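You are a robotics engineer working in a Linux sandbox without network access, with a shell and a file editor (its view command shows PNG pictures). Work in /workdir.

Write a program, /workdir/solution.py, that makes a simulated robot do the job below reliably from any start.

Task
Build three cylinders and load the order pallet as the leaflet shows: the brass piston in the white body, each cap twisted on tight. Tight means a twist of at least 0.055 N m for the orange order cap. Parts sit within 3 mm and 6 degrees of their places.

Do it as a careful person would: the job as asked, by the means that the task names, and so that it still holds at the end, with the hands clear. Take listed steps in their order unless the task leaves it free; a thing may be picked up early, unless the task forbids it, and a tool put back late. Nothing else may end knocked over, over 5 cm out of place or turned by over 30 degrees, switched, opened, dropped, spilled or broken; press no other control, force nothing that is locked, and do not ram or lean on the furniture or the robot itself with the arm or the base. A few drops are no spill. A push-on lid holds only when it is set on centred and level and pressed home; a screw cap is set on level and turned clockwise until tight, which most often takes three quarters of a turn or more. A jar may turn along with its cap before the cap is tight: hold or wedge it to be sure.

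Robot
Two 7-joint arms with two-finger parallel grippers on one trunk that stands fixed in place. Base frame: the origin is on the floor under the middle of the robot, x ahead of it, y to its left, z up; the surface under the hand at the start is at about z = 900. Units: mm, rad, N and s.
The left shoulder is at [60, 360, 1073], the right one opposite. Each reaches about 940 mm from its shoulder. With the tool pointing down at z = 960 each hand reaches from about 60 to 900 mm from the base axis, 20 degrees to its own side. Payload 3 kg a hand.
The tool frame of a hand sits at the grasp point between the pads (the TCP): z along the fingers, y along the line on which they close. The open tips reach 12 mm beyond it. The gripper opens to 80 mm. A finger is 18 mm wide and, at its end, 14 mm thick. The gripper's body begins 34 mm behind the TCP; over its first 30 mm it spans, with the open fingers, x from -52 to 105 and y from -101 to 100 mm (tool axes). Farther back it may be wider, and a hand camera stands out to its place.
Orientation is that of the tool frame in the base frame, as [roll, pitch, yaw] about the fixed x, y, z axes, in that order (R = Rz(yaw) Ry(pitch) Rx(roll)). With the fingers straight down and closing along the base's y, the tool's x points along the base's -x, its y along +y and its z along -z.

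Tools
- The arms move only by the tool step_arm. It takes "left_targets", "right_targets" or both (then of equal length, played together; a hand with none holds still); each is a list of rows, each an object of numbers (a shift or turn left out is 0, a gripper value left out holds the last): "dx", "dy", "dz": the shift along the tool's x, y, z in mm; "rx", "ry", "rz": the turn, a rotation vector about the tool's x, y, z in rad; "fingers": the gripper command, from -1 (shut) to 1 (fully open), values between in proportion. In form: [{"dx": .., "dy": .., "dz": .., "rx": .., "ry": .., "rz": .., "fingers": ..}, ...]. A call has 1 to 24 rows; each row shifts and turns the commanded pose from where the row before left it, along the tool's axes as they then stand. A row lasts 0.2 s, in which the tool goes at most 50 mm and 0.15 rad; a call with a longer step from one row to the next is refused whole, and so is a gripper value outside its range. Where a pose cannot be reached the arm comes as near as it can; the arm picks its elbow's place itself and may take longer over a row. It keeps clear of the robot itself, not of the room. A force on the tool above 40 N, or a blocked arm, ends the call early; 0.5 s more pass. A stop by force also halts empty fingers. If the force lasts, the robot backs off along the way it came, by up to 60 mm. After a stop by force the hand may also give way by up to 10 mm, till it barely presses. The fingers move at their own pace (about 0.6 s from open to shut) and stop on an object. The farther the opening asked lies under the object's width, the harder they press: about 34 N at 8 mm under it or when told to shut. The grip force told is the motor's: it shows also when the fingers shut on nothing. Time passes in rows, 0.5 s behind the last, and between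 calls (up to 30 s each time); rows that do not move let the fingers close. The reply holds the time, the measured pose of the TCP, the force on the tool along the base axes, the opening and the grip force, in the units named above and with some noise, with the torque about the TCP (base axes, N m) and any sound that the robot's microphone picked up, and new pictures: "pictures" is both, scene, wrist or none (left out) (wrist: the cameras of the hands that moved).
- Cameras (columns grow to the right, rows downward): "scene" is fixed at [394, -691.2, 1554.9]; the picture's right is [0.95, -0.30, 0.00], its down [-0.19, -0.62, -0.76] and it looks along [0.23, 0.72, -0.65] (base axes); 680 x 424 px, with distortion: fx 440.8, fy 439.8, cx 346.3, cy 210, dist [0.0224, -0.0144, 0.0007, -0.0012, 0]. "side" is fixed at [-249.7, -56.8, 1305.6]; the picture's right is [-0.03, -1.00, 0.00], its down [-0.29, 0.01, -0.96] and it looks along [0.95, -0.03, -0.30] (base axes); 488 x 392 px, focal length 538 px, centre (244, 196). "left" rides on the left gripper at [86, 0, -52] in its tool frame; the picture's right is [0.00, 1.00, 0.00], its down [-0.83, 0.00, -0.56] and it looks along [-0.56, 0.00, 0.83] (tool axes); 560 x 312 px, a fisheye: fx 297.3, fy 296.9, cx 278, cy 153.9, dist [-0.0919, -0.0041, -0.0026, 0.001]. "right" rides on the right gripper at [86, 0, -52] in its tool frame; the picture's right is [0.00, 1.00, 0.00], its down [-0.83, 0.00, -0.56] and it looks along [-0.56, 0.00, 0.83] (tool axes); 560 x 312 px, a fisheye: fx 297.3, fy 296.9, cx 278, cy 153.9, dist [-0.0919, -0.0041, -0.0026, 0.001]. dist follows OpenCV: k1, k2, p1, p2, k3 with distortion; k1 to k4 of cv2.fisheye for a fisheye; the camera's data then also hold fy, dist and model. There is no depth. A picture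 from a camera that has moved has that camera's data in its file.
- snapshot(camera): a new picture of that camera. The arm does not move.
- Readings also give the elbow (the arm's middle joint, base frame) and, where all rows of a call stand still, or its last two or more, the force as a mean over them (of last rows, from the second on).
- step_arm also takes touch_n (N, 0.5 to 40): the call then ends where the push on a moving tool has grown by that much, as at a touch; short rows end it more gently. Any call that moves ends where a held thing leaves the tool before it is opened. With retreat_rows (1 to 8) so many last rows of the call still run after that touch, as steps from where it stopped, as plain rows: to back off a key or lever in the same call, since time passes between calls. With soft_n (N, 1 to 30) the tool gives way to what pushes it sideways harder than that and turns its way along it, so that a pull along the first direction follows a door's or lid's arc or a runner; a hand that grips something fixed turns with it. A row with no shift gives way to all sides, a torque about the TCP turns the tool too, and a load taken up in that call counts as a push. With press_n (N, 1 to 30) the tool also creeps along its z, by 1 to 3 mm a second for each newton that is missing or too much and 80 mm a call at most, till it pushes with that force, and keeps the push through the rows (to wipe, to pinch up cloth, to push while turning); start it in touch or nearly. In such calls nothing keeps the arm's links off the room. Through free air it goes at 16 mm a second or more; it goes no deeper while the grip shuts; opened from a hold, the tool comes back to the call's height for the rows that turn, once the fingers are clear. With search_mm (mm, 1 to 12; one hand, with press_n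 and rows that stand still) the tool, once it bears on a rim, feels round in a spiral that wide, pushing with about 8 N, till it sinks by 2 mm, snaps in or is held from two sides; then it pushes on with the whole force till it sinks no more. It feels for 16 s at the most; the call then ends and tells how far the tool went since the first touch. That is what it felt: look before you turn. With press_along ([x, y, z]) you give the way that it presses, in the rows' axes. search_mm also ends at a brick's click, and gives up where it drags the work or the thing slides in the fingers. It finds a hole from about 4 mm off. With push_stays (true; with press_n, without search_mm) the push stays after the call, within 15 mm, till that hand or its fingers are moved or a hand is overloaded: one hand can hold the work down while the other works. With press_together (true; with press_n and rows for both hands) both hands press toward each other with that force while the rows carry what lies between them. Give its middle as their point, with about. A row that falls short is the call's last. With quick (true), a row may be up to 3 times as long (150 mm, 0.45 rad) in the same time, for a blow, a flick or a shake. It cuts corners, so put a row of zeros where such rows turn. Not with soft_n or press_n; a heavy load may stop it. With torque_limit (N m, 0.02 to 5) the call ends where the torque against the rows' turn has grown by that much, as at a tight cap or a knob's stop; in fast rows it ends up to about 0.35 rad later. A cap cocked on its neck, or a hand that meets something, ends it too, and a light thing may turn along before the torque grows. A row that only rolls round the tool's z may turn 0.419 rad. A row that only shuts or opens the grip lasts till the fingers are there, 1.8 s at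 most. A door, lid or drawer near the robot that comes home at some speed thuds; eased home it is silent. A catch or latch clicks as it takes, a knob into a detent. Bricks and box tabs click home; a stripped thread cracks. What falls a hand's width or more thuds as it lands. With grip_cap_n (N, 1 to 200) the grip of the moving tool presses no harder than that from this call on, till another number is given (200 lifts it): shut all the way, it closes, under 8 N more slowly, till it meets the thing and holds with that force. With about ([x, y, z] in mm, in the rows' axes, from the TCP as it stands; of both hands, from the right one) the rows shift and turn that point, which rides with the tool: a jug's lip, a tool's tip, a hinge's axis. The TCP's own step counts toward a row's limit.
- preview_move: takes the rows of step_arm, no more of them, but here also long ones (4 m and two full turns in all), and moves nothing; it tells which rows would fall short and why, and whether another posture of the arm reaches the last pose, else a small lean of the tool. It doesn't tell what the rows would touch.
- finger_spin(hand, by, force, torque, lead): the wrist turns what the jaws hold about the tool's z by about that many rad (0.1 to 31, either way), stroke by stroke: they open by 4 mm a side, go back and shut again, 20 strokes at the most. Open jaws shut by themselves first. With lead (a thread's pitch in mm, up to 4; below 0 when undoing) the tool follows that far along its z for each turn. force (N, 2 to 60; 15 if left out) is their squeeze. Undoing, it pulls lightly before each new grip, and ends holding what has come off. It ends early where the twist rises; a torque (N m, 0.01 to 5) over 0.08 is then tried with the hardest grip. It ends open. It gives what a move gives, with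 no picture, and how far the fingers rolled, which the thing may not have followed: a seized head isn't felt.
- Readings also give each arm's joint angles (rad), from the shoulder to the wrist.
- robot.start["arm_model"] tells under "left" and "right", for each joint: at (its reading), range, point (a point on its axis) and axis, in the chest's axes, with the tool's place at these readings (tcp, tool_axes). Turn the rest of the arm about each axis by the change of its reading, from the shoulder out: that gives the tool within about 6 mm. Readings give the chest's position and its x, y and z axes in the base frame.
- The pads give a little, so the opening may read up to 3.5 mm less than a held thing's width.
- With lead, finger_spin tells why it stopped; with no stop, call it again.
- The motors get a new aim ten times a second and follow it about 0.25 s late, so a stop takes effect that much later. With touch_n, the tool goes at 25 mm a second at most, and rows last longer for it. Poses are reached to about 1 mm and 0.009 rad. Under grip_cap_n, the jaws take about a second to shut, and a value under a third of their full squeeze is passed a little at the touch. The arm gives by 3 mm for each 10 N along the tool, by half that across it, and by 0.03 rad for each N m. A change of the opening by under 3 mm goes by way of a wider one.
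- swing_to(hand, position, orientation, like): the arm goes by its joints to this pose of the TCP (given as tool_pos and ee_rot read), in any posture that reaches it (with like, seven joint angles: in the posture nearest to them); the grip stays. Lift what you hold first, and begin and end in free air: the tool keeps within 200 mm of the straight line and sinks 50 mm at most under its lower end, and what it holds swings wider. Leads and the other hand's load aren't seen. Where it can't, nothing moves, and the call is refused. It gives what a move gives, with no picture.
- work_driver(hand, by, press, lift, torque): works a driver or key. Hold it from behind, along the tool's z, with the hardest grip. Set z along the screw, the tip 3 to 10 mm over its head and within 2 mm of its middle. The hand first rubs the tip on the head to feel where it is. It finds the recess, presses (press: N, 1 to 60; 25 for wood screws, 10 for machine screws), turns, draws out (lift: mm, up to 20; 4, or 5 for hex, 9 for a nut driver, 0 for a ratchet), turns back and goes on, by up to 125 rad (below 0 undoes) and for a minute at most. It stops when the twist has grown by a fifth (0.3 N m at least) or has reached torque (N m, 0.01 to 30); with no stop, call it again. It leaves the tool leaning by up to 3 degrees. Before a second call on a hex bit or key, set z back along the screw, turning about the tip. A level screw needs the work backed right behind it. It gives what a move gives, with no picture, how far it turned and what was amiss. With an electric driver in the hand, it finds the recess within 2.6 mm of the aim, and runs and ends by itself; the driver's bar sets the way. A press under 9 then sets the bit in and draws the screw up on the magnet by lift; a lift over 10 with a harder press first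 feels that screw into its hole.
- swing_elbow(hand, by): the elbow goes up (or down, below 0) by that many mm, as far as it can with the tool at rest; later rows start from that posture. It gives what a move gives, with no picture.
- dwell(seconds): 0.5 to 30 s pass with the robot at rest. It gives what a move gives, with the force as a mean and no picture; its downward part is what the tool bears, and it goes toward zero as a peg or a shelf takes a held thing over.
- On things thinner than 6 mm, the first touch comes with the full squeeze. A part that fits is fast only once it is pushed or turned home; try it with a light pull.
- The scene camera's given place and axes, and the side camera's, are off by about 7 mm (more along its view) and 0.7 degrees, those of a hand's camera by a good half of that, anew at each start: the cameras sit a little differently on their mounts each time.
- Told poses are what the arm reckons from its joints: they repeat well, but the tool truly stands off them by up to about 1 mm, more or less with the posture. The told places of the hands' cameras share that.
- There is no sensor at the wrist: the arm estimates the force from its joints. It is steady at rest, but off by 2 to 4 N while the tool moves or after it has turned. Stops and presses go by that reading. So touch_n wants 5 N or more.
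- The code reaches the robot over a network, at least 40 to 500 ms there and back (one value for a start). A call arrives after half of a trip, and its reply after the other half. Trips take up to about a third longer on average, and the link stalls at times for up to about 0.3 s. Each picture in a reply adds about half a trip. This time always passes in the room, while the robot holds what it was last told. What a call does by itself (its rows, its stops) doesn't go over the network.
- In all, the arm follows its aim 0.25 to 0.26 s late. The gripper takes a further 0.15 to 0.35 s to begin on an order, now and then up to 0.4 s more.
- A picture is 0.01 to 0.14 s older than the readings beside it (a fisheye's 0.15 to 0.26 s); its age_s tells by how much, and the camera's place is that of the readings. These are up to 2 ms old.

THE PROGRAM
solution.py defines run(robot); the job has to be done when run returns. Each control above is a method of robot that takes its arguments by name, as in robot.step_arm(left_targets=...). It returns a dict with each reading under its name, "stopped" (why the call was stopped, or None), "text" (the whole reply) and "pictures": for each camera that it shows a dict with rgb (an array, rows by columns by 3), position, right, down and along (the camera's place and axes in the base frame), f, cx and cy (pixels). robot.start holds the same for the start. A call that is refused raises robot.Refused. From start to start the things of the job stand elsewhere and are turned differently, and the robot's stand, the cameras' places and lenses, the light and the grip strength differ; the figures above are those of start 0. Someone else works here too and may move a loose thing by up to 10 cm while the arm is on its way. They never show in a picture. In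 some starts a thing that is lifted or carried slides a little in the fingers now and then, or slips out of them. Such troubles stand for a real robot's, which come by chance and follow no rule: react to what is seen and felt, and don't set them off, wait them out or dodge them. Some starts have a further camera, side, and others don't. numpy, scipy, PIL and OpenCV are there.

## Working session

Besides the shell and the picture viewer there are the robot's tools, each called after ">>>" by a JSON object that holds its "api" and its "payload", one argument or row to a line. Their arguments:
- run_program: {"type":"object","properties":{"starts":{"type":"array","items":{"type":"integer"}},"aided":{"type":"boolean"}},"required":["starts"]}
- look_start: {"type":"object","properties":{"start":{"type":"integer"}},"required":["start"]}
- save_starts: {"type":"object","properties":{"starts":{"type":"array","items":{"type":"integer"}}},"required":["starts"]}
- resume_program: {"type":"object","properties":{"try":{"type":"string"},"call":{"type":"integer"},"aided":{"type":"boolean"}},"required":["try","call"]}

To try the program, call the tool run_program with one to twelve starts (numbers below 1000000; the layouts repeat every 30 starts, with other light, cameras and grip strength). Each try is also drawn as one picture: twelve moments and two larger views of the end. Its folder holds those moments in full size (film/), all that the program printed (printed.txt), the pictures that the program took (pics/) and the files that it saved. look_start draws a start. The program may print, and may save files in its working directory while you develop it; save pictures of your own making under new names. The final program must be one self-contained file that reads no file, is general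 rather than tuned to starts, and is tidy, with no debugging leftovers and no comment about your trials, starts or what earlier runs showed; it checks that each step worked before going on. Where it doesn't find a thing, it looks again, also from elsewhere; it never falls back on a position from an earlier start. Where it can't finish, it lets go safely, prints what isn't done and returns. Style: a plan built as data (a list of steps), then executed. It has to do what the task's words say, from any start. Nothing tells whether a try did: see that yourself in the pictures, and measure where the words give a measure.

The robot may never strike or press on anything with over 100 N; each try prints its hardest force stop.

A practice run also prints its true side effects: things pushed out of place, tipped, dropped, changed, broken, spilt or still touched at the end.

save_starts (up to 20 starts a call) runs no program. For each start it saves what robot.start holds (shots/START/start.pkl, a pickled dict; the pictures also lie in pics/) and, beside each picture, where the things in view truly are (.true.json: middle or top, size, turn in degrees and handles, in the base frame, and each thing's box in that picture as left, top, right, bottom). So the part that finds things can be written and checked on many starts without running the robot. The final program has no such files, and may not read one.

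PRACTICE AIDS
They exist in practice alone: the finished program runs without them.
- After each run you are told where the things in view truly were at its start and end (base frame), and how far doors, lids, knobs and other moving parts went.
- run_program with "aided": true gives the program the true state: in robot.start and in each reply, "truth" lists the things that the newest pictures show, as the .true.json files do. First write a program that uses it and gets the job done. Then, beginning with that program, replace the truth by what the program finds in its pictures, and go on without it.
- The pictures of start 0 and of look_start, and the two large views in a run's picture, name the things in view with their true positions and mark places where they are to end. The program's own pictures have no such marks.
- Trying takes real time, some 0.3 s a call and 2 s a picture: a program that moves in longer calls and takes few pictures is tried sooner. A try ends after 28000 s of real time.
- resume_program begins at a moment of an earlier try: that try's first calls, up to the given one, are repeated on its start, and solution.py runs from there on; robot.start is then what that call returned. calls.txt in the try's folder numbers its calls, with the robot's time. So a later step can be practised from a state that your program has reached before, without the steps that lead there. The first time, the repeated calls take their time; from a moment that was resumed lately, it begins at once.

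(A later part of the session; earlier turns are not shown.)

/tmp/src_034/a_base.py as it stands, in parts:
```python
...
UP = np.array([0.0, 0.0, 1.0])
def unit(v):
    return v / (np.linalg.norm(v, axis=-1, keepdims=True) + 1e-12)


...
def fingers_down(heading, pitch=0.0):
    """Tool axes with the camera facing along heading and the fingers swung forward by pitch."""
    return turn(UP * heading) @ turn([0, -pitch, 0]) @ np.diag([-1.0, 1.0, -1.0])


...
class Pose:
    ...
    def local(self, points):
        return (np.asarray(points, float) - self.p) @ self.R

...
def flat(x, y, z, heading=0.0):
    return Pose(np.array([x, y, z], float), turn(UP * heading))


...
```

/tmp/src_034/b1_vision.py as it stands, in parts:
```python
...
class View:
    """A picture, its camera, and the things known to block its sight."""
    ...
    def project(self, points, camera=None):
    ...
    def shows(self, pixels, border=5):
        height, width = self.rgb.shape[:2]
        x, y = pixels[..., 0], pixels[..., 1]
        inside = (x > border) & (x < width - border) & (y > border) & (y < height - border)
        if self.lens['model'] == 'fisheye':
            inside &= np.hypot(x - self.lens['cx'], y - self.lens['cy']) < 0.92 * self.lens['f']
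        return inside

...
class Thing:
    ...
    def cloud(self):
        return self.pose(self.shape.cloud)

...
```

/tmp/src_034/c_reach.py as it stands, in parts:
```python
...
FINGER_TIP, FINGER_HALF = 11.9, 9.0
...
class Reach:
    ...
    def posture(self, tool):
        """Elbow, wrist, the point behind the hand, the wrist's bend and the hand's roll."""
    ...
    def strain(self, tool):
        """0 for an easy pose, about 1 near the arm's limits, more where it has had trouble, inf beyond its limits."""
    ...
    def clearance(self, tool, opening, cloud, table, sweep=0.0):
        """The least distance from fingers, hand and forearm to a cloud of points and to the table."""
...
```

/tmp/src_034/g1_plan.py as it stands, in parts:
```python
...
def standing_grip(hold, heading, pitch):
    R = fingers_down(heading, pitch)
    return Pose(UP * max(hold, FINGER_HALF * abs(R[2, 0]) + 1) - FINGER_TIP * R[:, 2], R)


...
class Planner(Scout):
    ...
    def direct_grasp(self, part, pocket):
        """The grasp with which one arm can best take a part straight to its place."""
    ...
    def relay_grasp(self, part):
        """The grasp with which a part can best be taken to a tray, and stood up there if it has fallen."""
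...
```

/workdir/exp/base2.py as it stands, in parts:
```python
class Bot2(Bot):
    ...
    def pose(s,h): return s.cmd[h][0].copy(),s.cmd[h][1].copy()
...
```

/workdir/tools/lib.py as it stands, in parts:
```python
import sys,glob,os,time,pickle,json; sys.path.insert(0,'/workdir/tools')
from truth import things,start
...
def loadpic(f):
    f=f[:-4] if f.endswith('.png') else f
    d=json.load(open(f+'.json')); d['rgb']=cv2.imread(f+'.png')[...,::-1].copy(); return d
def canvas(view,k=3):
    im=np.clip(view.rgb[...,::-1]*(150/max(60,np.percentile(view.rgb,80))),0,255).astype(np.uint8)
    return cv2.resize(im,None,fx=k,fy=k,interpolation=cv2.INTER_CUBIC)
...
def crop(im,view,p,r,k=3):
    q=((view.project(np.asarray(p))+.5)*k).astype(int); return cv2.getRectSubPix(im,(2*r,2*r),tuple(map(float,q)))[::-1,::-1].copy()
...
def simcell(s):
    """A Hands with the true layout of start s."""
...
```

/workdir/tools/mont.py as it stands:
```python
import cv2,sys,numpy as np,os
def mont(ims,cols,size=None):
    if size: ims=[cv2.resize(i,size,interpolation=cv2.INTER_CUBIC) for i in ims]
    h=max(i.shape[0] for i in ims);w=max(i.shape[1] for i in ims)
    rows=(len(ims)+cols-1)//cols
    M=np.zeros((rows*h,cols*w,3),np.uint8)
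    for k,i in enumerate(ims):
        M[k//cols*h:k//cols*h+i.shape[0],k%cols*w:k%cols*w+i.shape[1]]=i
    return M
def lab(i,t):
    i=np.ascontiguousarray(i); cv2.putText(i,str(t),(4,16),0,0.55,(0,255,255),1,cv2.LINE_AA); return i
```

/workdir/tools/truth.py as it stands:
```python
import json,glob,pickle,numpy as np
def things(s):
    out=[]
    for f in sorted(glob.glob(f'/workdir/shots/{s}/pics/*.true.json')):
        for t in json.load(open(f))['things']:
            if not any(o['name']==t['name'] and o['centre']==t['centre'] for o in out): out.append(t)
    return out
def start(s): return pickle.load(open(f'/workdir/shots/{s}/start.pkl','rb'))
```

View /tmp/a.png

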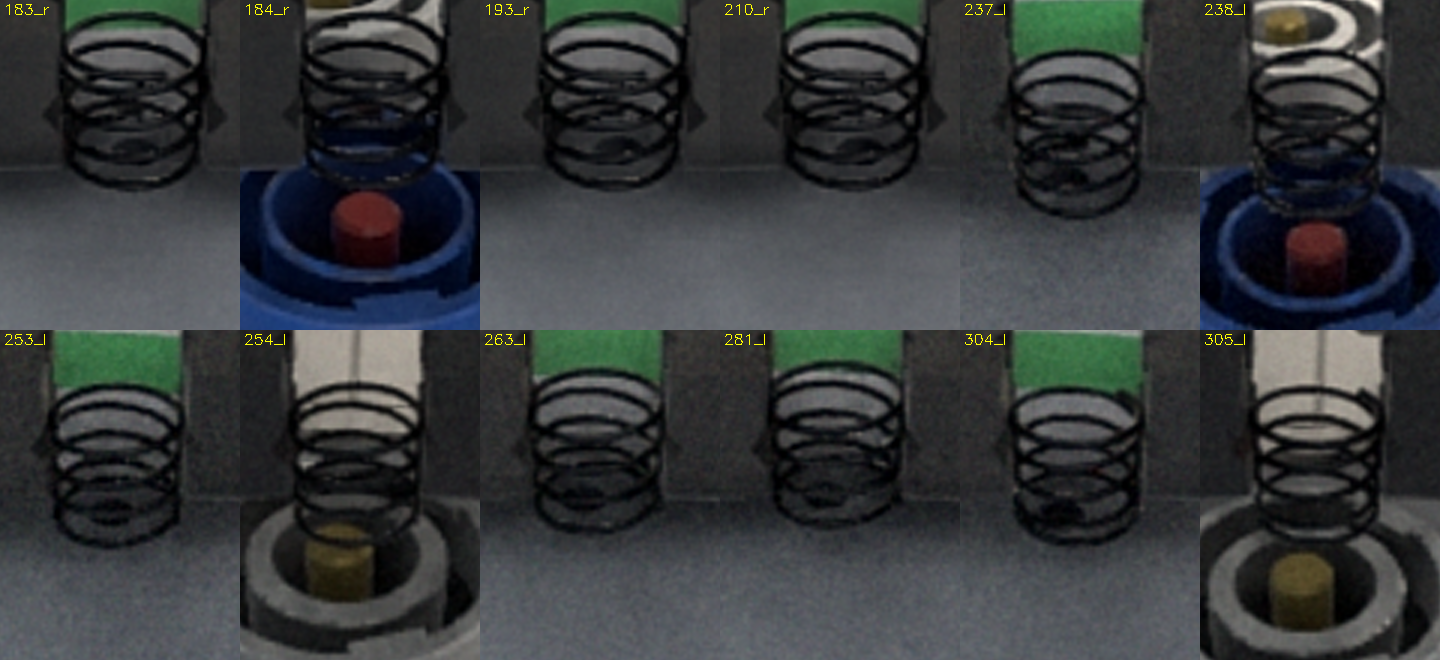

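>>> {"api": "run_program", "payload": {
  "starts": [224,225,226,227,228,229,230,231,232,233,234,235],
  "aided": false
}}

```text
start 224: the program ran to its end; ended at 1036 s after 427 calls; force stops 0; side effects: none; picture: runs/036_start224/film.png
truly, at the start (base frame, mm): green order body middle [692.0, 87.0, 916.0], turned -135.0 degrees; red order piston middle [481.0, -203.0, 914.0], turned 42.0 degrees; black order spring middle [448.0, -81.0, 907.0], turned 36.0 degrees; white order body middle [899.0, 149.0, 911.0], turned -139.0 degrees; brass order piston middle [651.0, -127.0, 910.0], turned 89.0 degrees; black order spring middle [571.0, -307.0, 907.0], turned -49.0 degrees; blue order body middle [749.0, 30.0, 916.0], turned -55.0 degrees; red order piston middle [487.0, -29.0, 910.0], turned 30.0 degrees; black order spring middle [334.0, -185.0, 907.0], turned 124.0 degrees; data carrier middle [788.0, 194.0, 909.0], turned -84.0 degrees; orange order cap middle [494.0, -103.0, 908.0], turned 45.0 degrees; orange order cap middle [448.0, -249.0, 908.0], turned -26.0 degrees; orange order cap middle [519.0, -164.0, 908.0], turned -114.0 degrees; order parts tray middle [479.0, -183.0, 904.0], turned -135.0 degrees; order pallet middle [618.0, -30.0, 920.0], turned 135.0 degrees; order leaflet middle [807.0, -170.0, 1033.0], turned -135.0 degrees
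truly, at the end (base frame, mm): green order body middle [686.0, -16.0, 947.0], turned 153.0 degrees; red order piston middle [557.0, -54.0, 948.0], turned -18.0 degrees; black order spring middle [604.0, -100.0, 949.0], turned 79.0 degrees; white order body middle [605.0, -99.0, 946.0], turned -6.0 degrees; brass order piston middle [604.0, -100.0, 948.0], turned 133.0 degrees; black order spring middle [687.0, -17.0, 949.0], turned -58.0 degrees; blue order body middle [558.0, -54.0, 947.0], turned -147.0 degrees; red order piston middle [686.0, -17.0, 948.0], turned -97.0 degrees; black order spring middle [556.0, -55.0, 949.0], turned 57.0 degrees; data carrier middle [638.0, 30.0, 944.0], turned -54.0 degrees; orange order cap middle [686.0, -16.0, 960.0], turned -139.0 degrees; orange order cap middle [605.0, -99.0, 957.0], turned 71.0 degrees; orange order cap middle [558.0, -54.0, 960.0], turned 164.0 degrees; order parts tray middle [479.0, -183.0, 904.0], turned -135.0 degrees
done

start 225: the program ran to its end; ended at 838 s after 353 calls; force stops 0; side effects: none; picture: runs/036_start225/film.png
truly, at the start (base frame, mm): green order body middle [751.0, 118.0, 912.0], turned -54.0 degrees; red order piston middle [568.0, -26.0, 910.0], turned -65.0 degrees; black order spring middle [470.0, -439.0, 907.0], turned -68.0 degrees; white order body middle [853.0, 13.0, 911.0], turned 129.0 degrees; brass order piston middle [528.0, -427.0, 910.0], turned 12.0 degrees; black order spring middle [431.0, -154.0, 907.0], turned -139.0 degrees; blue order body middle [738.0, -41.0, 916.0], turned 109.0 degrees; red order piston middle [316.0, -275.0, 910.0], turned 128.0 degrees; black order spring middle [433.0, -252.0, 911.0],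 turned 170.0 degrees; data carrier middle [702.0, 26.0, 913.0], turned -135.0 degrees; orange order cap middle [458.0, -209.0, 908.0], turned 45.0 degrees; orange order cap middle [377.0, -222.0, 906.0], turned -59.0 degrees; orange order cap middle [365.0, -303.0, 908.0], turned 45.0 degrees; order leaflet middle [771.0, -276.0, 1033.0], turned -135.0 degrees; order pallet middle [583.0, -136.0, 920.0], turned 135.0 degrees; hex key set middle [704.0, -180.0, 914.0], turned -135.0 degrees
truly, at the end (base frame, mm): green order body middle [649.0, -115.0, 947.0], turned -123.0 degrees; red order piston middle [650.0, -115.0, 948.0], turned -109.0 degrees; black order spring middle [567.0, -195.0, 949.0], turned -140.0 degrees; white order body middle [567.0, -195.0, 946.0], turned -61.0 degrees; brass order piston middle [567.0, -195.0, 948.0], turned 93.0 degrees; black order spring middle [521.0, -149.0, 949.0], turned 153.0 degrees; blue order body middle [521.0, -148.0, 947.0], turned 44.0 degrees; red order piston middle [521.0, -148.0, 948.0], turned 66.0 degrees; black order spring middle [650.0, -114.0, 949.0], turned 51.0 degrees; data carrier middle [602.0, -68.0, 944.0], turned -135.0 degrees; orange order cap middle [649.0, -115.0, 960.0], turned -31.0 degrees; orange order cap middle [521.0, -148.0, 960.0], turned -161.0 degrees; orange order cap middle [567.0, -195.0, 957.0], turned -56.0 degrees; order parts tray middle [444.0, -288.0, 904.0], turned -135.0 degrees; order pallet middle [585.0, -132.0, 920.0], turned 135.0 degrees
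setback, load the cap (green pocket): stopped in row 7 (right hand): the held thing left the tool; the commanded pose is now the measured one
done

start 226: the program ran to its end; ended at 731 s after 330 calls; force stops 0; side effects: none; picture: runs/036_start226/film.png
truly, at the start (base frame, mm): green order body middle [464.0, 673.0, 912.0], turned 94.0 degrees; red order piston middle [473.0, 94.0, 914.0], turned -102.0 degrees; black order spring middle [500.0, 305.0, 907.0], turned 39.0 degrees; white order body middle [426.0, 503.0, 915.0], turned 101.0 degrees; brass order piston middle [438.0, 241.0, 914.0], turned -21.0 degrees; black order spring middle [369.0, 174.0, 911.0], turned -75.0 degrees; blue order body middle [350.0, 635.0, 912.0], turned 2.0 degrees; red order piston middle [315.0, 273.0, 910.0], turned 21.0 degrees; black order spring middle [520.0, 240.0, 908.0], turned -91.0 degrees; data carrier middle [378.0, 565.0, 913.0], turned -90.0 degrees; orange order cap middle [372.0, 226.0, 908.0], turned 90.0 degrees; orange order cap middle [551.0, 130.0, 904.0], turned 173.0 degrees; orange order cap middle [372.0, 94.0, 908.0], turned 90.0 degrees; order leaflet middle [647.0, 392.0, 1033.0], turned -89.0 degrees; hex key set middle [525.0, 420.0, 914.0], turned -90.0 degrees; order body tray middle [418.0, 534.0, 904.0], turned -90.0 degrees
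truly, at the end (base frame, mm): green order body middle [442.0, 424.0, 947.0], turned 26.0 degrees; red order piston middle [376.0, 308.0, 948.0], turned -176.0 degrees; black order spring middle [442.0, 308.0, 949.0], turned -46.0 degrees; white order body middle [442.0, 309.0, 946.0], turned -44.0 degrees; brass order piston middle [442.0, 309.0, 948.0], turned -40.0 degrees; black order spring middle [441.0, 425.0, 949.0], turned -145.0 degrees; blue order body middle [376.0, 309.0, 947.0], turned -20.0 degrees; red order piston middle [442.0, 424.0, 948.0], turned -46.0 degrees; black order spring middle [375.0, 307.0, 949.0], turned 132.0 degrees; data carrier middle [377.0, 424.0, 944.0], turned -90.0 degrees; orange order cap middle [442.0, 424.0, 960.0], turned -44.0 degrees; orange order cap middle [376.0, 309.0, 960.0], turned -125.0 degrees; orange order cap middle [442.0, 309.0, 957.0], turned -16.0 degrees; order pallet middle [410.0, 366.0, 920.0], turned 180.0 degrees; hex key set middle [525.0, 420.0, 914.0], turned -90.0 degrees; order leaflet middle [647.0, 392.0, 1033.0], turned -89.0 degrees
setback, load the spring (green pocket): the spring has slid in the fingers
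done

start 227: the program ran to its end; ended at 706 s after 350 calls; force stops 0; side effects: none; picture: runs/036_start227/film.png
truly, at the start (base frame, mm): green order body middle [428.0, 601.0, 916.0], turned -90.0 degrees; red order piston middle [604.0, 220.0, 910.0], turned -117.0 degrees; black order spring middle [563.0, 242.0, 907.0], turned -175.0 degrees; white order body middle [521.0, 650.0, 915.0], turned 55.0 degrees; brass order piston middle [381.0, 319.0, 910.0], turned -179.0 degrees; black order spring middle [547.0, 419.0, 907.0], turned 114.0 degrees; blue order body middle [506.0, 767.0, 912.0], turned -126.0 degrees; red order piston middle [522.0, 277.0, 914.0], turned 149.0 degrees; black order spring middle [377.0, 169.0, 907.0], turned -117.0 degrees; data carrier middle [407.0, 766.0, 909.0], turned 156.0 degrees; orange order cap middle [661.0, 234.0, 904.0], turned -91.0 degrees; orange order cap middle [442.0, 291.0, 908.0], turned 59.0 degrees; orange order cap middle [422.0, 194.0, 908.0], turned 90.0 degrees; order pallet middle [458.0, 466.0, 920.0], turned -180.0 degrees; order parts tray middle [468.0, 260.0, 904.0], turned -90.0 degrees; order body tray middle [468.0, 634.0, 904.0], turned -90.0 degrees
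truly, at the end (base frame, mm): green order body middle [490.0, 522.0, 947.0], turned 157.0 degrees; red order piston middle [489.0, 522.0, 948.0], turned -95.0 degrees; black order spring middle [421.0, 408.0, 949.0], turned 123.0 degrees; white order body middle [488.0, 408.0, 946.0], turned -14.0 degrees; brass order piston middle [489.0, 408.0, 948.0], turned 108.0 degrees; black order spring middle [488.0, 408.0, 949.0], turned 55.0 degrees; blue order body middle [422.0, 408.0, 947.0], turned 169.0 degrees; red order piston middle [421.0, 407.0, 948.0], turned 84.0 degrees; black order spring middle [488.0, 523.0, 949.0], turned 175.0 degrees; data carrier middle [423.0, 523.0, 944.0], turned 156.0 degrees; orange order cap middle [488.0, 408.0, 957.0], turned 58.0 degrees; orange order cap middle [422.0, 408.0, 960.0], turned -86.0 degrees; orange order cap middle [490.0, 522.0, 960.0], turned -13.0 degrees; order pallet middle [456.0, 465.0, 920.0], turned 179.0 degrees; order parts tray middle [468.0, 260.0, 904.0], turned -90.0 degrees; hex key set middle [575.0, 520.0, 914.0], turned -90.0 degrees
done

start 228: the program ran to its end; ended at 847 s after 327 calls; force stops 0; side effects: none; picture: runs/036_start228/film.png
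truly, at the start (base frame, mm): green order body middle [753.0, 71.0, 916.0], turned 116.0 degrees; red order piston middle [581.0, 68.0, 910.0], turned -7.0 degrees; black order spring middle [543.0, -320.0, 907.0], turned 73.0 degrees; white order body middle [859.0, 120.0, 911.0], turned -88.0 degrees; brass order piston middle [484.0, -192.0, 914.0], turned -87.0 degrees; black order spring middle [588.0, -209.0, 907.0], turned 41.0 degrees; blue order body middle [666.0, -126.0, 912.0], turned -127.0 degrees; red order piston middle [528.0, -151.0, 914.0], turned -31.0 degrees; black order spring middle [488.0, -236.0, 911.0], turned -82.0 degrees; data carrier middle [836.0, 200.0, 909.0], turned 141.0 degrees; orange order cap middle [491.0, -93.0, 908.0], turned 147.0 degrees; orange order cap middle [447.0, -150.0, 908.0], turned 45.0 degrees; orange order cap middle [400.0, -197.0, 908.0], turned 45.0 degrees; order parts tray middle [479.0, -182.0, 904.0], turned -135.0 degrees; order pallet middle [618.0, -30.0, 920.0], turned 135.0 degrees; order body tray middle [744.0, 82.0, 904.0], turned -135.0 degrees
truly, at the end (base frame, mm): green order body middle [686.0, -11.0, 947.0], turned 50.0 degrees; red order piston middle [557.0, -47.0, 948.0], turned -77.0 degrees; black order spring middle [604.0, -92.0, 949.0], turned -56.0 degrees; white order body middle [604.0, -92.0, 946.0], turned -113.0 degrees; brass order piston middle [604.0, -92.0, 948.0], turned -142.0 degrees; black order spring middle [685.0, -11.0, 949.0], turned -23.0 degrees; blue order body middle [558.0, -46.0, 947.0], turned 134.0 degrees; red order piston middle [685.0, -11.0, 948.0], turned -50.0 degrees; black order spring middle [557.0, -47.0, 949.0], turned -151.0 degrees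; data carrier middle [639.0, 36.0, 944.0], turned -99.0 degrees; orange order cap middle [604.0, -92.0, 957.0], turned 12.0 degrees; orange order cap middle [558.0, -46.0, 960.0], turned -59.0 degrees; orange order cap middle [686.0, -11.0, 960.0], turned -56.0 degrees; order parts tray middle [479.0, -182.0, 904.0], turned -135.0 degrees
done

start 229: the program ran to its end; ended at 835 s after 319 calls; force stops 0; side effects: none; picture: runs/036_start229/film.png
truly, at the start (base frame, mm): green order body middle [622.0, 16.0, 916.0], turned -135.0 degrees; red order piston middle [300.0, -223.0, 910.0], turned 0.0 degrees; black order spring middle [397.0, -267.0, 911.0], turned -49.0 degrees; white order body middle [703.0, -24.0, 915.0], turned -100.0 degrees; brass order piston middle [451.0, -403.0, 910.0], turned 99.0 degrees; black order spring middle [462.0, -347.0, 907.0], turned 101.0 degrees; blue order body middle [822.0, 90.0, 912.0], turned -149.0 degrees; red order piston middle [494.0, -426.0, 910.0], turned -100.0 degrees; black order spring middle [602.0, -197.0, 907.0], turned -79.0 degrees; data carrier middle [728.0, 170.0, 909.0], turned 33.0 degrees; orange order cap middle [423.0, -174.0, 908.0], turned 45.0 degrees; orange order cap middle [376.0, -221.0, 908.0], turned 45.0 degrees; orange order cap middle [325.0, -276.0, 908.0], turned -117.0 degrees; order parts tray middle [409.0, -253.0, 904.0], turned -135.0 degrees; order pallet middle [547.0, -100.0, 920.0], turned 135.0 degrees; hex key set middle [668.0, -145.0, 914.0], turned -135.0 degrees
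truly, at the end (base frame, mm): green order body middle [613.0, -80.0, 947.0], turned -158.0 degrees; red order piston middle [486.0, -111.0, 948.0], turned -60.0 degrees; black order spring middle [485.0, -112.0, 949.0], turned -109.0 degrees; white order body middle [530.0, -158.0, 946.0], turned -160.0 degrees; brass order piston middle [530.0, -158.0, 948.0], turned 37.0 degrees; black order spring middle [532.0, -158.0, 949.0], turned 43.0 degrees; blue order body middle [485.0, -111.0, 947.0], turned -58.0 degrees; red order piston middle [612.0, -80.0, 948.0], turned -103.0 degrees; black order spring middle [613.0, -79.0, 949.0], turned -146.0 degrees; data carrier middle [568.0, -32.0, 944.0], turned 33.0 degrees; orange order cap middle [530.0, -158.0, 957.0], turned -80.0 degrees; orange order cap middle [485.0, -111.0, 960.0], turned -50.0 degrees; orange order cap middle [613.0, -80.0, 960.0], turned 140.0 degrees; order parts tray middle [409.0, -253.0, 904.0], turned -135.0 degrees
done

start 230: the program ran to its end; ended at 648 s after 291 calls; force stops 0; side effects: none; picture: runs/036_start230/film.png
truly, at the start (base frame, mm): green order body middle [684.0, 623.0, 912.0], turned 75.0 degrees; red order piston middle [579.0, 132.0, 914.0], turned -54.0 degrees; black order spring middle [514.0, 195.0, 911.0], turned 1.0 degrees; white order body middle [614.0, 664.0, 911.0], turned 94.0 degrees; brass order piston middle [618.0, 191.0, 910.0], turned 19.0 degrees; black order spring middle [409.0, 420.0, 907.0], turned -101.0 degrees; blue order body middle [442.0, 664.0, 912.0], turned 2.0 degrees; red order piston middle [682.0, 117.0, 910.0], turned -61.0 degrees; black order spring middle [578.0, 72.0, 911.0],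 turned 132.0 degrees; data carrier middle [475.0, 576.0, 913.0], turned -93.0 degrees; orange order cap middle [563.0, 213.0, 908.0], turned 55.0 degrees; orange order cap middle [472.0, 160.0, 908.0], turned 90.0 degrees; orange order cap middle [472.0, 94.0, 908.0], turned 90.0 degrees; order pallet middle [508.0, 366.0, 920.0], turned -180.0 degrees; order parts tray middle [518.0, 160.0, 904.0], turned -90.0 degrees; order body tray middle [513.0, 543.0, 904.0], turned -93.0 degrees
truly, at the end (base frame, mm): green order body middle [538.0, 421.0, 947.0], turned -65.0 degrees; red order piston middle [473.0, 305.0, 948.0], turned -122.0 degrees; black order spring middle [473.0, 306.0, 949.0], turned -115.0 degrees; white order body middle [540.0, 307.0, 946.0], turned 30.0 degrees; brass order piston middle [540.0, 307.0, 948.0], turned -46.0 degrees; blue order body middle [473.0, 305.0, 947.0], turned -66.0 degrees; red order piston middle [537.0, 421.0, 948.0], turned -55.0 degrees; black order spring middle [536.0, 422.0, 949.0], turned 64.0 degrees; data carrier middle [472.0, 420.0, 944.0], turned -93.0 degrees; orange order cap middle [540.0, 307.0, 957.0], turned -30.0 degrees; orange order cap middle [473.0, 305.0, 960.0], turned -14.0 degrees; orange order cap middle [538.0, 421.0, 960.0], turned -12.0 degrees; order pallet middle [506.0, 363.0, 920.0], turned -179.0 degrees; order body tray middle [513.0, 543.0, 904.0], turned -93.0 degrees; hex key set middle [625.0, 420.0, 914.0], turned -90.0 degrees; order parts tray middle [518.0, 160.0, 904.0], turned -90.0 degrees
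done

start 231: the program ran to its end; ended at 785 s after 350 calls; force stops 0; side effects: none; picture: runs/036_start231/film.png
truly, at the start (base frame, mm): green order body middle [519.0, 664.0, 912.0], turned -46.0 degrees; red order piston middle [313.0, 126.0, 910.0], turned 0.0 degrees; black order spring middle [482.0, 236.0, 911.0], turned 64.0 degrees; white order body middle [509.0, 327.0, 911.0], turned 88.0 degrees; brass order piston middle [314.0, 239.0, 910.0], turned 71.0 degrees; black order spring middle [522.0, 272.0, 907.0], turned 178.0 degrees; blue order body middle [458.0, 501.0, 916.0], turned -10.0 degrees; red order piston middle [443.0, 199.0, 914.0], turned 117.0 degrees; black order spring middle [426.0, 98.0, 911.0], turned 44.0 degrees; data carrier middle [392.0, 664.0, 909.0], turned 155.0 degrees; orange order cap middle [372.0, 226.0, 908.0], turned 90.0 degrees; orange order cap middle [601.0, 134.0, 904.0], turned 165.0 degrees; orange order cap middle [372.0, 117.0, 908.0], turned 125.0 degrees; order pallet middle [408.0, 366.0, 920.0], turned -180.0 degrees; order parts tray middle [418.0, 160.0, 904.0], turned -90.0 degrees; order body tray middle [418.0, 534.0, 904.0], turned -90.0 degrees
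truly, at the end (base frame, mm): green order body middle [442.0, 425.0, 947.0], turned -166.0 degrees; red order piston middle [442.0, 426.0, 948.0], turned -119.0 degrees; black order spring middle [441.0, 426.0, 949.0], turned -40.0 degrees; white order body middle [443.0, 311.0, 946.0], turned 7.0 degrees; brass order piston middle [443.0, 311.0, 948.0], turned 4.0 degrees; black order spring middle [443.0, 311.0, 949.0], turned 108.0 degrees; blue order body middle [378.0, 310.0, 947.0], turned -137.0 degrees; red order piston middle [377.0, 309.0, 948.0], turned 66.0 degrees; black order spring middle [377.0, 309.0, 949.0], turned -46.0 degrees; data carrier middle [376.0, 424.0, 944.0], turned 155.0 degrees; orange order cap middle [442.0, 425.0, 960.0], turned -96.0 degrees; orange order cap middle [443.0, 311.0, 957.0], turned -103.0 degrees; orange order cap middle [378.0, 310.0, 960.0], turned 6.0 degrees; order pallet middle [410.0, 367.0, 920.0], turned -180.0 degrees; hex key set middle [525.0, 420.0, 914.0], turned -90.0 degrees; order leaflet middle [647.0, 402.0, 1033.0], turned -91.0 degrees
setback, load the cap (white pocket): the cap has turned in the fingers
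done

start 232: the program ran to its end; ended at 796 s after 338 calls; force stops 0; side effects: none; picture: runs/036_start232/film.png
truly, at the start (base frame, mm): green order body middle [734.0, 127.0, 916.0], turned 71.0 degrees; red order piston middle [598.0, 79.0, 910.0], turned -23.0 degrees; black order spring middle [575.0, -275.0, 907.0], turned -59.0 degrees; white order body middle [886.0, 101.0, 911.0], turned -25.0 degrees; brass order piston middle [435.0, -99.0, 910.0], turned 61.0 degrees; black order spring middle [572.0, -185.0, 911.0], turned 35.0 degrees; blue order body middle [780.0, 84.0, 916.0], turned 125.0 degrees; red order piston middle [438.0, -260.0, 914.0], turned 172.0 degrees; black order spring middle [490.0, -233.0, 911.0], turned 121.0 degrees; data carrier middle [832.0, 166.0, 909.0], turned -4.0 degrees; orange order cap middle [533.0, -153.0, 908.0], turned -178.0 degrees; orange order cap middle [447.0, -150.0, 908.0], turned 45.0 degrees; orange order cap middle [398.0, -214.0, 909.0], turned 92.0 degrees; order parts tray middle [479.0, -183.0, 904.0], turned -135.0 degrees; order pallet middle [618.0, -30.0, 920.0], turned 135.0 degrees; order leaflet middle [823.0, -163.0, 1033.0], turned -135.0 degrees
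truly, at the end (base frame, mm): green order body middle [683.0, -7.0, 947.0], turned 7.0 degrees; red order piston middle [556.0, -41.0, 948.0], turned -90.0 degrees; black order spring middle [603.0, -88.0, 949.0], turned 51.0 degrees; white order body middle [602.0, -88.0, 946.0], turned -4.0 degrees; brass order piston middle [603.0, -88.0, 948.0], turned -3.0 degrees; black order spring middle [685.0, -6.0, 949.0], turned -31.0 degrees; blue order body middle [556.0, -42.0, 947.0], turned 59.0 degrees; red order piston middle [684.0, -7.0, 948.0], turned 110.0 degrees; black order spring middle [556.0, -40.0, 949.0], turned 53.0 degrees; data carrier middle [637.0, 39.0, 944.0], turned 146.0 degrees; orange order cap middle [556.0, -42.0, 960.0], turned 20.0 degrees; orange order cap middle [602.0, -88.0, 957.0], turned -59.0 degrees; orange order cap middle [683.0, -7.0, 960.0], turned -96.0 degrees; order parts tray middle [479.0, -183.0, 904.0], turned -135.0 degrees
done

start 233: the program ran to its end; ended at 722 s after 324 calls; force stops 0; side effects: none; picture: runs/036_start233/film.png
truly, at the start (base frame, mm): green order body middle [403.0, 561.0, 916.0], turned -94.0 degrees; red order piston middle [321.0, 133.0, 910.0], turned 38.0 degrees; black order spring middle [462.0, 258.0, 911.0], turned 36.0 degrees; white order body middle [408.0, 717.0, 911.0], turned -109.0 degrees; brass order piston middle [309.0, 177.0, 910.0], turned -115.0 degrees; black order spring middle [632.0, 202.0, 907.0], turned -79.0 degrees; blue order body middle [431.0, 622.0, 916.0], turned 49.0 degrees; red order piston middle [516.0, 374.0, 910.0], turned 64.0 degrees; black order spring middle [530.0, 124.0, 907.0], turned 117.0 degrees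; data carrier middle [363.0, 623.0, 913.0], turned -92.0 degrees; orange order cap middle [322.0, 280.0, 906.0], turned -46.0 degrees; orange order cap middle [372.0, 210.0, 908.0], turned 90.0 degrees; orange order cap middle [473.0, 193.0, 908.0], turned -168.0 degrees; order pallet middle [408.0, 416.0, 920.0], turned -180.0 degrees; order parts tray middle [418.0, 210.0, 904.0], turned -90.0 degrees; order leaflet middle [647.0, 450.0, 1033.0], turned -88.0 degrees
truly, at the end (base frame, mm): green order body middle [440.0, 472.0, 947.0], turned -160.0 degrees; red order piston middle [439.0, 472.0, 948.0], turned -36.0 degrees; black order spring middle [440.0, 358.0, 949.0], turned -14.0 degrees; white order body middle [440.0, 357.0, 946.0], turned -177.0 degrees; brass order piston middle [440.0, 357.0, 948.0], turned -179.0 degrees; black order spring middle [439.0, 471.0, 949.0], turned 97.0 degrees; blue order body middle [374.0, 357.0, 947.0], turned -31.0 degrees; red order piston middle [374.0, 358.0, 948.0], turned 9.0 degrees; black order spring middle [374.0, 358.0, 949.0], turned 49.0 degrees; data carrier middle [374.0, 472.0, 944.0], turned -92.0 degrees; orange order cap middle [440.0, 472.0, 960.0], turned -146.0 degrees; orange order cap middle [440.0, 357.0, 957.0], turned -13.0 degrees; orange order cap middle [374.0, 357.0, 960.0], turned 90.0 degrees; order pallet middle [407.0, 415.0, 920.0], turned 180.0 degrees; hex key set middle [525.0, 470.0, 914.0], turned -90.0 degrees; order leaflet middle [647.0, 450.0, 1033.0], turned -88.0 degrees
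done

start 234: the program ran to its end; ended at 819 s after 360 calls; force stops 0; side effects: none; picture: runs/036_start234/film.png
truly, at the start (base frame, mm): green order body middle [753.0, 124.0, 912.0], turned -49.0 degrees; red order piston middle [608.0, -387.0, 910.0], turned -129.0 degrees; black order spring middle [562.0, -345.0, 907.0], turned -72.0 degrees; white order body middle [809.0, 90.0, 911.0], turned -49.0 degrees; brass order piston middle [499.0, -197.0, 914.0], turned 8.0 degrees; black order spring middle [596.0, 9.0, 907.0], turned 7.0 degrees; blue order body middle [869.0, 137.0, 912.0], turned 148.0 degrees; red order piston middle [496.0, -373.0, 910.0], turned 52.0 degrees; black order spring middle [346.0, -239.0, 907.0], turned 175.0 degrees; data carrier middle [733.0, 64.0, 913.0], turned -135.0 degrees; orange order cap middle [463.0, -135.0, 906.0], turned -143.0 degrees; orange order cap middle [478.0, -256.0, 908.0], turned -131.0 degrees; orange order cap middle [400.0, -267.0, 908.0], turned 45.0 degrees; order leaflet middle [849.0, -208.0, 1033.0], turned -134.0 degrees; hex key set middle [739.0, -145.0, 914.0], turned -135.0 degrees; order pallet middle [618.0, -100.0, 920.0], turned 135.0 degrees
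truly, at the end (base frame, mm): green order body middle [683.0, -84.0, 947.0], turned -58.0 degrees; red order piston middle [684.0, -84.0, 948.0], turned -42.0 degrees; black order spring middle [685.0, -84.0, 949.0], turned -84.0 degrees; white order body middle [601.0, -166.0, 946.0], turned -45.0 degrees; brass order piston middle [600.0, -166.0, 948.0], turned -104.0 degrees; blue order body middle [555.0, -119.0, 947.0], turned -130.0 degrees; red order piston middle [555.0, -119.0, 948.0], turned -17.0 degrees; black order spring middle [601.0, -166.0, 949.0], turned 114.0 degrees; data carrier middle [636.0, -37.0, 944.0], turned -136.0 degrees; orange order cap middle [601.0, -166.0, 957.0], turned 102.0 degrees; orange order cap middle [555.0, -119.0, 960.0], turned 155.0 degrees; orange order cap middle [683.0, -84.0, 960.0], turned -61.0 degrees; order parts tray middle [480.0, -252.0, 904.0], turned -135.0 degrees
setback, load the spring (blue pocket): stopped in row 8 (right hand): the held thing left the tool; the commanded pose is now the measured one
setback, load the spring (green pocket): the spring is not where it was seen
done

start 235: the program ran to its end; ended at 753 s after 287 calls; force stops 0; side effects: none; picture: runs/036_start235/film.png
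truly, at the start (base frame, mm): green order body middle [721.0, 147.0, 912.0], turned 148.0 degrees; red order piston middle [729.0, -120.0, 910.0], turned -48.0 degrees; black order spring middle [608.0, 22.0, 907.0], turned -5.0 degrees; white order body middle [782.0, 59.0, 915.0], turned 4.0 degrees; brass order piston middle [562.0, -234.0, 914.0], turned 100.0 degrees; black order spring middle [606.0, -213.0, 911.0], turned 42.0 degrees; blue order body middle [887.0, 146.0, 912.0], turned -147.0 degrees; red order piston middle [700.0, -162.0, 910.0], turned -54.0 degrees; black order spring middle [659.0, -323.0, 907.0], turned -64.0 degrees; data carrier middle [955.0, 189.0, 909.0], turned 116.0 degrees; orange order cap middle [542.0, -113.0, 908.0], turned 65.0 degrees; orange order cap middle [586.0, -309.0, 904.0], turned 108.0 degrees; orange order cap middle [467.0, -209.0, 908.0], turned 143.0 degrees; order parts tray middle [550.0, -183.0, 904.0], turned -135.0 degrees; order pallet middle [689.0, -30.0, 920.0], turned 135.0 degrees; order leaflet middle [877.0, -180.0, 1033.0], turned -135.0 degrees
truly, at the end (base frame, mm): green order body middle [753.0, -15.0, 947.0], turned -65.0 degrees; red order piston middle [729.0, -120.0, 910.0], turned -48.0 degrees; black order spring middle [670.0, -94.0, 949.0], turned -96.0 degrees; white order body middle [671.0, -95.0, 946.0], turned 27.0 degrees; brass order piston middle [671.0, -95.0, 948.0], turned 30.0 degrees; black order spring middle [753.0, -14.0, 949.0], turned -12.0 degrees; blue order body middle [961.0, 105.0, 912.0], turned -147.0 degrees; red order piston middle [753.0, -15.0, 948.0], turned -119.0 degrees; black order spring middle [659.0, -323.0, 907.0], turned -64.0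 degrees; data carrier middle [708.0, 33.0, 944.0], turned 121.0 degrees; orange order cap middle [753.0, -15.0, 960.0], turned -37.0 degrees; orange order cap middle [671.0, -95.0, 957.0], turned -4.0 degrees; orange order cap middle [467.0, -209.0, 908.0], turned 143.0 degrees; order parts tray middle [550.0, -182.0, 904.0], turned -135.0 degrees
setback, load the blue body (blue pocket): the blue body is not where it was seen
setback, load the blue body (blue pocket): no blue body is in sight and in reach
setback, load the blue body (blue pocket): no blue body is in sight and in reach
not done: load the blue body (blue pocket); load the red piston (blue pocket); load the spring (blue pocket); load the cap (blue pocket); tighten the cap (blue pocket); inspect the cap (blue pocket)
```

```bash
cd /workdir; sed -n 20,75p runs/036_start235/calls.txt | tr '\n' ';'; cat > /tmp/t6.py <<'E'
import sys; sys.path.insert(0,'/workdir/tools')
from lib import *
c=simcell(25)
print(c.arms[0].reach.shoulder)
b=[p for p in c.loose if p.name=='blue body'][0]
print(b.pose.p,c.direct_grasp(b,'blue').cost,c.relay_grasp(b).cost)
for t in (0.5,0.7,0.8,0.9,1):
    b.pose=flat(887+74*t,146-41*t,900); g=c.relay_grasp(b)
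    print(t,c.site.local(b.middle),'%.0f'%math.dist(b.middle,c.arms[0].reach.shoulder),g.cost, g.grip and -(b.pose@g.grip).R[2,0])
fs=sorted(glob.glob('/workdir/runs/036_start235/pics/*_left.png')+glob.glob('/workdir/runs/036_start235/pics/*_right.png'))
p=np.array([961,105,912.]); ims=[]
for f in fs:
    v=View(loadpic(f)); q=v.project(p[None]); d=np.linalg.norm(v.camera.p-p)
    if v.shows(q)[0] and d<420:
        im=crop(canvas(v,3),v,p,105); cv2.putText(im,'%s d%.0f'%(f.split('/')[-1][:5],d),(3,14),0,0.5,(0,255,255),1); ims.append(im)
ims=ims[:18]; ims+=[0*ims[0]]*(-len(ims)%6)
cv2.imwrite('/tmp/a.png',np.vstack([np.hstack(ims[i:i+6]) for i in range(0,len(ims),6)]))
E
python3 /tmp/t6.py
```

```text
20 63.9 s step_arm;21 66.6 s step_arm;22 69.4 s step_arm;23 72.1 s step_arm;24 75.6 s step_arm;25 80.6 s step_arm;26 84.1 s step_arm;27 85.8 s step_arm;28 86.6 s step_arm;29 89.8 s step_arm;30 92.5 s step_arm;31 94.5 s step_arm;32 96.7 s step_arm;33 99.1 s step_arm;34 101.0 s step_arm;35 136.5 s step_arm;36 138.2 s step_arm;37 139.5 s step_arm;38 140.2 s step_arm;39 145.2 s step_arm;40 148.2 s step_arm;41 151.1 s step_arm;42 153.9 s step_arm;43 157.8 s step_arm;44 160.9 s step_arm;45 165.2 s step_arm;46 168.3 s step_arm;47 171.3 s step_arm;48 174.1 s step_arm;49 176.2 s step_arm;50 178.9 s step_arm;51 180.9 s step_arm;52 183.4 s step_arm;53 185.3 s step_arm;54 202.5 s step_arm;55 219.9 s step_arm;56 222.7 s step_arm;57 224.7 s step_arm;58 227.3 s step_arm;59 229.2 s step_arm;60 245.6 s step_arm;61 247.5 s step_arm;62 248.2 s step_arm;63 250.8 s step_arm;64 267.9 s step_arm;65 270.6 s step_arm;66 272.6 s step_arm;67 275.2 s step_arm;68 277.1 s step_arm;69 293.6 s step_arm;70 295.5 s step_arm;71 296.3 s step_arm;72 298.8 s step_arm;73 303.5 s step_arm;74 305.2 s step_arm;75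 306.1 s step_arm;[  59.87  359.99 1073.  ]
[887. 146. 900.] 3.021902351023911 0.7943134900012316
0.5 [ 56.21 276.13  12.5 ] 910 1.5694213940862254 -0.5646424733950354
0.7 [ 72.48 280.79  12.5 ] 926 2.1176739168124468 -0.644217687237691
0.8 [ 80.61 283.13  12.5 ] 934 2.3549932499367037 -0.644217687237691
0.9 [ 88.74 285.46  12.5 ] 942 inf None
1 [ 96.87 287.79  12.5 ] 950 inf None
```

View /tmp/a.png

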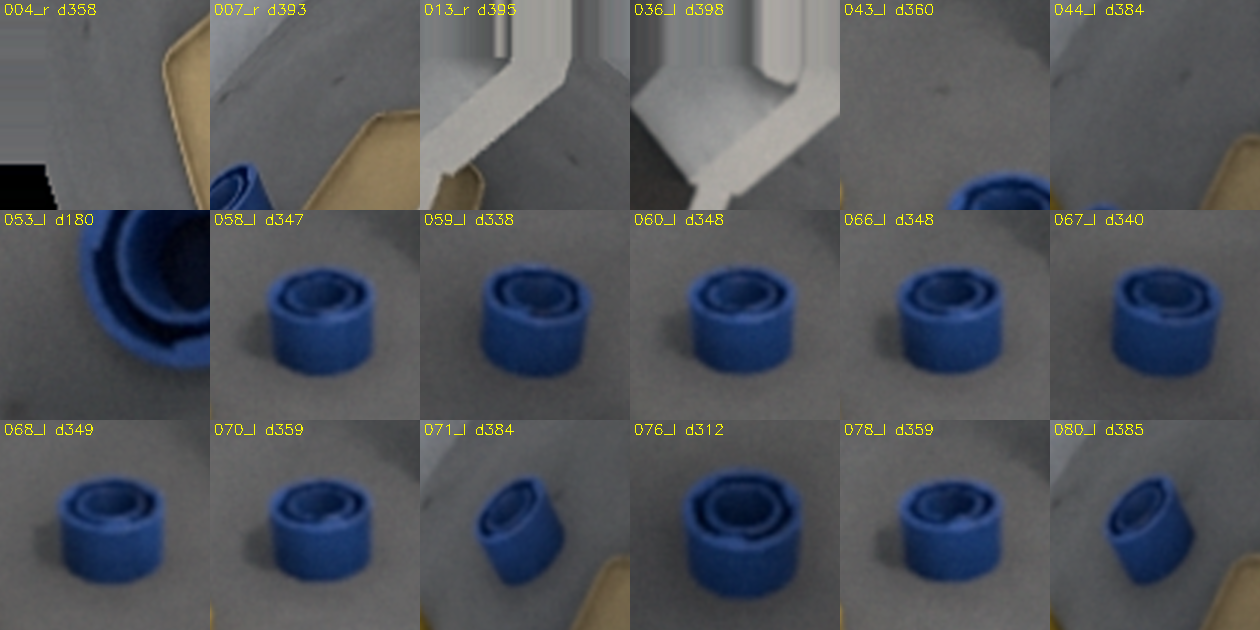

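View /workdir/runs/036_start235/film.png

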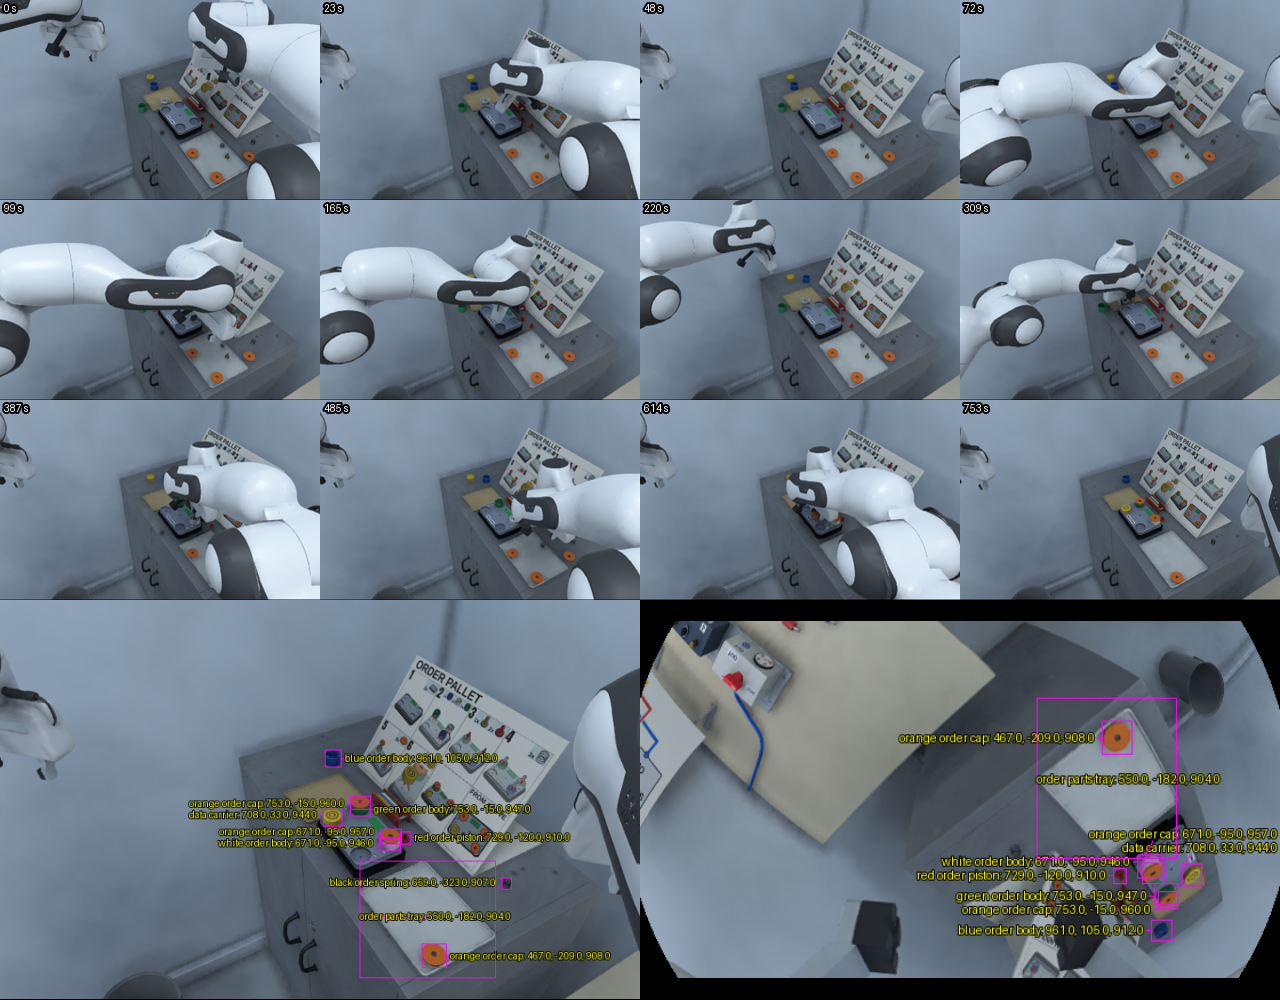

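```bash
cd /workdir; cat > /tmp/t7.py <<'E'
import sys; sys.path.insert(0,'/workdir/tools')
from lib import *
c=simcell(25); a=c.arms[0]
b=[p for p in c.loose if p.name=='blue body'][0]; b.pose=flat(961,105,900); cloud=c.cloud(b)
print(c.site.local(c.easel.pose.p))
def show(tool,op,sw):
    e,w,bh,bend,roll=a.reach.posture(tool)
    return 'len %.1f bend %.2f roll %.2f strain %.2f clear %.1f'%(math.dist(w,a.reach.shoulder),bend,roll,a.reach.strain(tool),a.reach.clearance(tool,op,cloud,900,sw))
for pitch in (-0.6,-0.7,-0.85,-0.95):
    for h in (140,150,160,170,180,190):
        tool=b.pose@standing_grip(14,math.radians(h),pitch)
        print('grip',pitch,h,show(tool,53.6,7))
out=unit((b.middle-a.reach.shoulder)*[1,1,0])
for pitch in (-0.6,-0.7,-0.85,-1.0):
    for h in (150,165,180):
        R=fingers_down(math.radians(h),pitch); corner=b.pose(UP*25)-13*out
        tool=Pose(corner-R@[-np.sign(R[2,0])*FINGER_HALF,0,FINGER_TIP],R)
        print('touch',pitch,h,show(tool,0,0))
print(start(25)['arm_model']['left'])
E
python3 /tmp/t7.py; grep -n "def fingers_down" -A6 src/a_base.py
```

```text
[142.5   26.87   0.  ]
grip -0.6 140 len 749.7 bend 0.82 roll -3.77 strain inf clear 16.0
grip -0.6 150 len 743.9 bend 0.75 roll -3.52 strain inf clear 14.6
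grip -0.6 160 len 741.1 bend 0.72 roll -3.26 strain inf clear 13.5
grip -0.6 170 len 741.3 bend 0.73 roll -2.98 strain inf clear 14.6
grip -0.6 180 len 744.6 bend 0.76 roll -2.72 strain inf clear 7.6
grip -0.6 190 len 751.0 bend 0.83 roll -2.47 strain inf clear -1.8
grip -0.7 140 len 739.1 bend 0.72 roll -3.85 strain inf clear 15.9
grip -0.7 150 len 732.9 bend 0.64 roll -3.58 strain inf clear 11.9
grip -0.7 160 len 730.1 bend 0.60 roll -3.27 strain inf clear 11.1
grip -0.7 170 len 730.3 bend 0.60 roll -2.96 strain inf clear 12.8
grip -0.7 180 len 733.7 bend 0.65 roll -2.66 strain inf clear 10.7
grip -0.7 190 len 740.4 bend 0.73 roll -2.40 strain inf clear -0.8
grip -0.85 140 len 727.3 bend 0.58 roll 2.28 strain inf clear 9.8
grip -0.85 150 len 721.4 bend 0.47 roll -3.70 strain inf clear 7.6
grip -0.85 160 len 718.8 bend 0.37 roll -3.33 strain inf clear 6.8
grip -0.85 170 len 719.0 bend 0.38 roll -2.89 strain inf clear 2.2
grip -0.85 180 len 722.1 bend 0.48 roll -2.53 strain inf clear 3.1
grip -0.85 190 len 728.5 bend 0.60 roll -2.24 strain inf clear 0.6
grip -0.95 140 len 722.2 bend 0.50 roll 2.14 strain inf clear 3.8
grip -0.95 150 len 716.7 bend 0.30 roll -3.77 strain inf clear 3.8
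grip -0.95 160 len 715.0 bend 0.18 roll -3.37 strain inf clear 3.8
grip -0.95 170 len 715.1 bend 0.19 roll -2.84 strain inf clear -8.0
grip -0.95 180 len 717.3 bend 0.33 roll -2.44 strain inf clear -7.2
grip -0.95 190 len 723.4 bend 0.53 roll -2.10 strain inf clear -4.1
touch -0.6 150 len 737.6 bend 0.78 roll -3.52 strain inf clear 37.5
touch -0.6 165 len 734.8 bend 0.74 roll -3.12 strain inf clear 37.6
touch -0.6 180 len 738.3 bend 0.78 roll -2.73 strain inf clear 20.0
touch -0.7 150 len 725.7 bend 0.66 roll -3.57 strain inf clear 33.7
touch -0.7 165 len 722.8 bend 0.62 roll -3.12 strain inf clear 31.8
touch -0.7 180 len 726.4 bend 0.67 roll -2.67 strain inf clear 23.5
touch -0.85 150 len 713.0 bend 0.38 roll -3.74 strain inf clear 25.3
touch -0.85 165 len 709.7 bend 0.27 roll -3.10 strain inf clear 20.0
touch -0.85 180 len 713.7 bend 0.40 roll -2.49 strain 1.70 clear 19.9
touch -1.0 150 len 704.3 bend 0.23 roll -3.70 strain inf clear 15.3
touch -1.0 165 len 708.5 bend 0.10 roll -3.58 strain inf clear 1.2
touch -1.0 180 len 704.7 bend 0.25 roll -2.50 strain inf clear -1.5
{'at': [0.16982, -0.2892, 0.15411, 2.02668, 0.04433, 1.40115, 0.3098], 'range': [[-2.86234, 2.86234], [-1.72788, 1.72788], [-2.86234, 2.86234], [0.10472, 3.03687], [-2.86234, 2.86234], [-0.57596, 3.12414], [-3.64774, 2.07694]], 'point': [[60.0, 360.0, 0.0], [60.0, 360.0, 0.0], [-28.8, 375.2, 302.9], [46.1, 349.5, 326.1], [418.6, 226.3, 342.5], [418.6, 226.3, 342.5], [502.4, 199.5, 235.4]], 'axis': [[0.0, 0.0, -1.0], [0.169, 0.9856, 0.0], [0.2811, -0.0482, -0.9585], [0.3119, 0.9491, 0.0438], [-0.9386, 0.3007, 0.169], [0.3051, 0.9523, 0.0001], [0.0002, -0.0002, 1.0]], 'slides': [False, False, False, False, False, False, False], 'tcp': [502.4, 199.5, 135.4], 'tool_axes': [[-1.0, 0.0003, 0.0002], [0.0003,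 1.0, 0.0002], [-0.0002, 0.0002, -1.0]]}
49:def fingers_down(heading, pitch=0.0):
50-    """Tool axes with the camera facing along heading and the fingers swung forward by pitch."""
51-    return turn(UP * heading) @ turn([0, -pitch, 0]) @ np.diag([-1.0, 1.0, -1.0])
52-
53-
54-@dataclass(frozen=True, eq=False)
55-class Pose:
```

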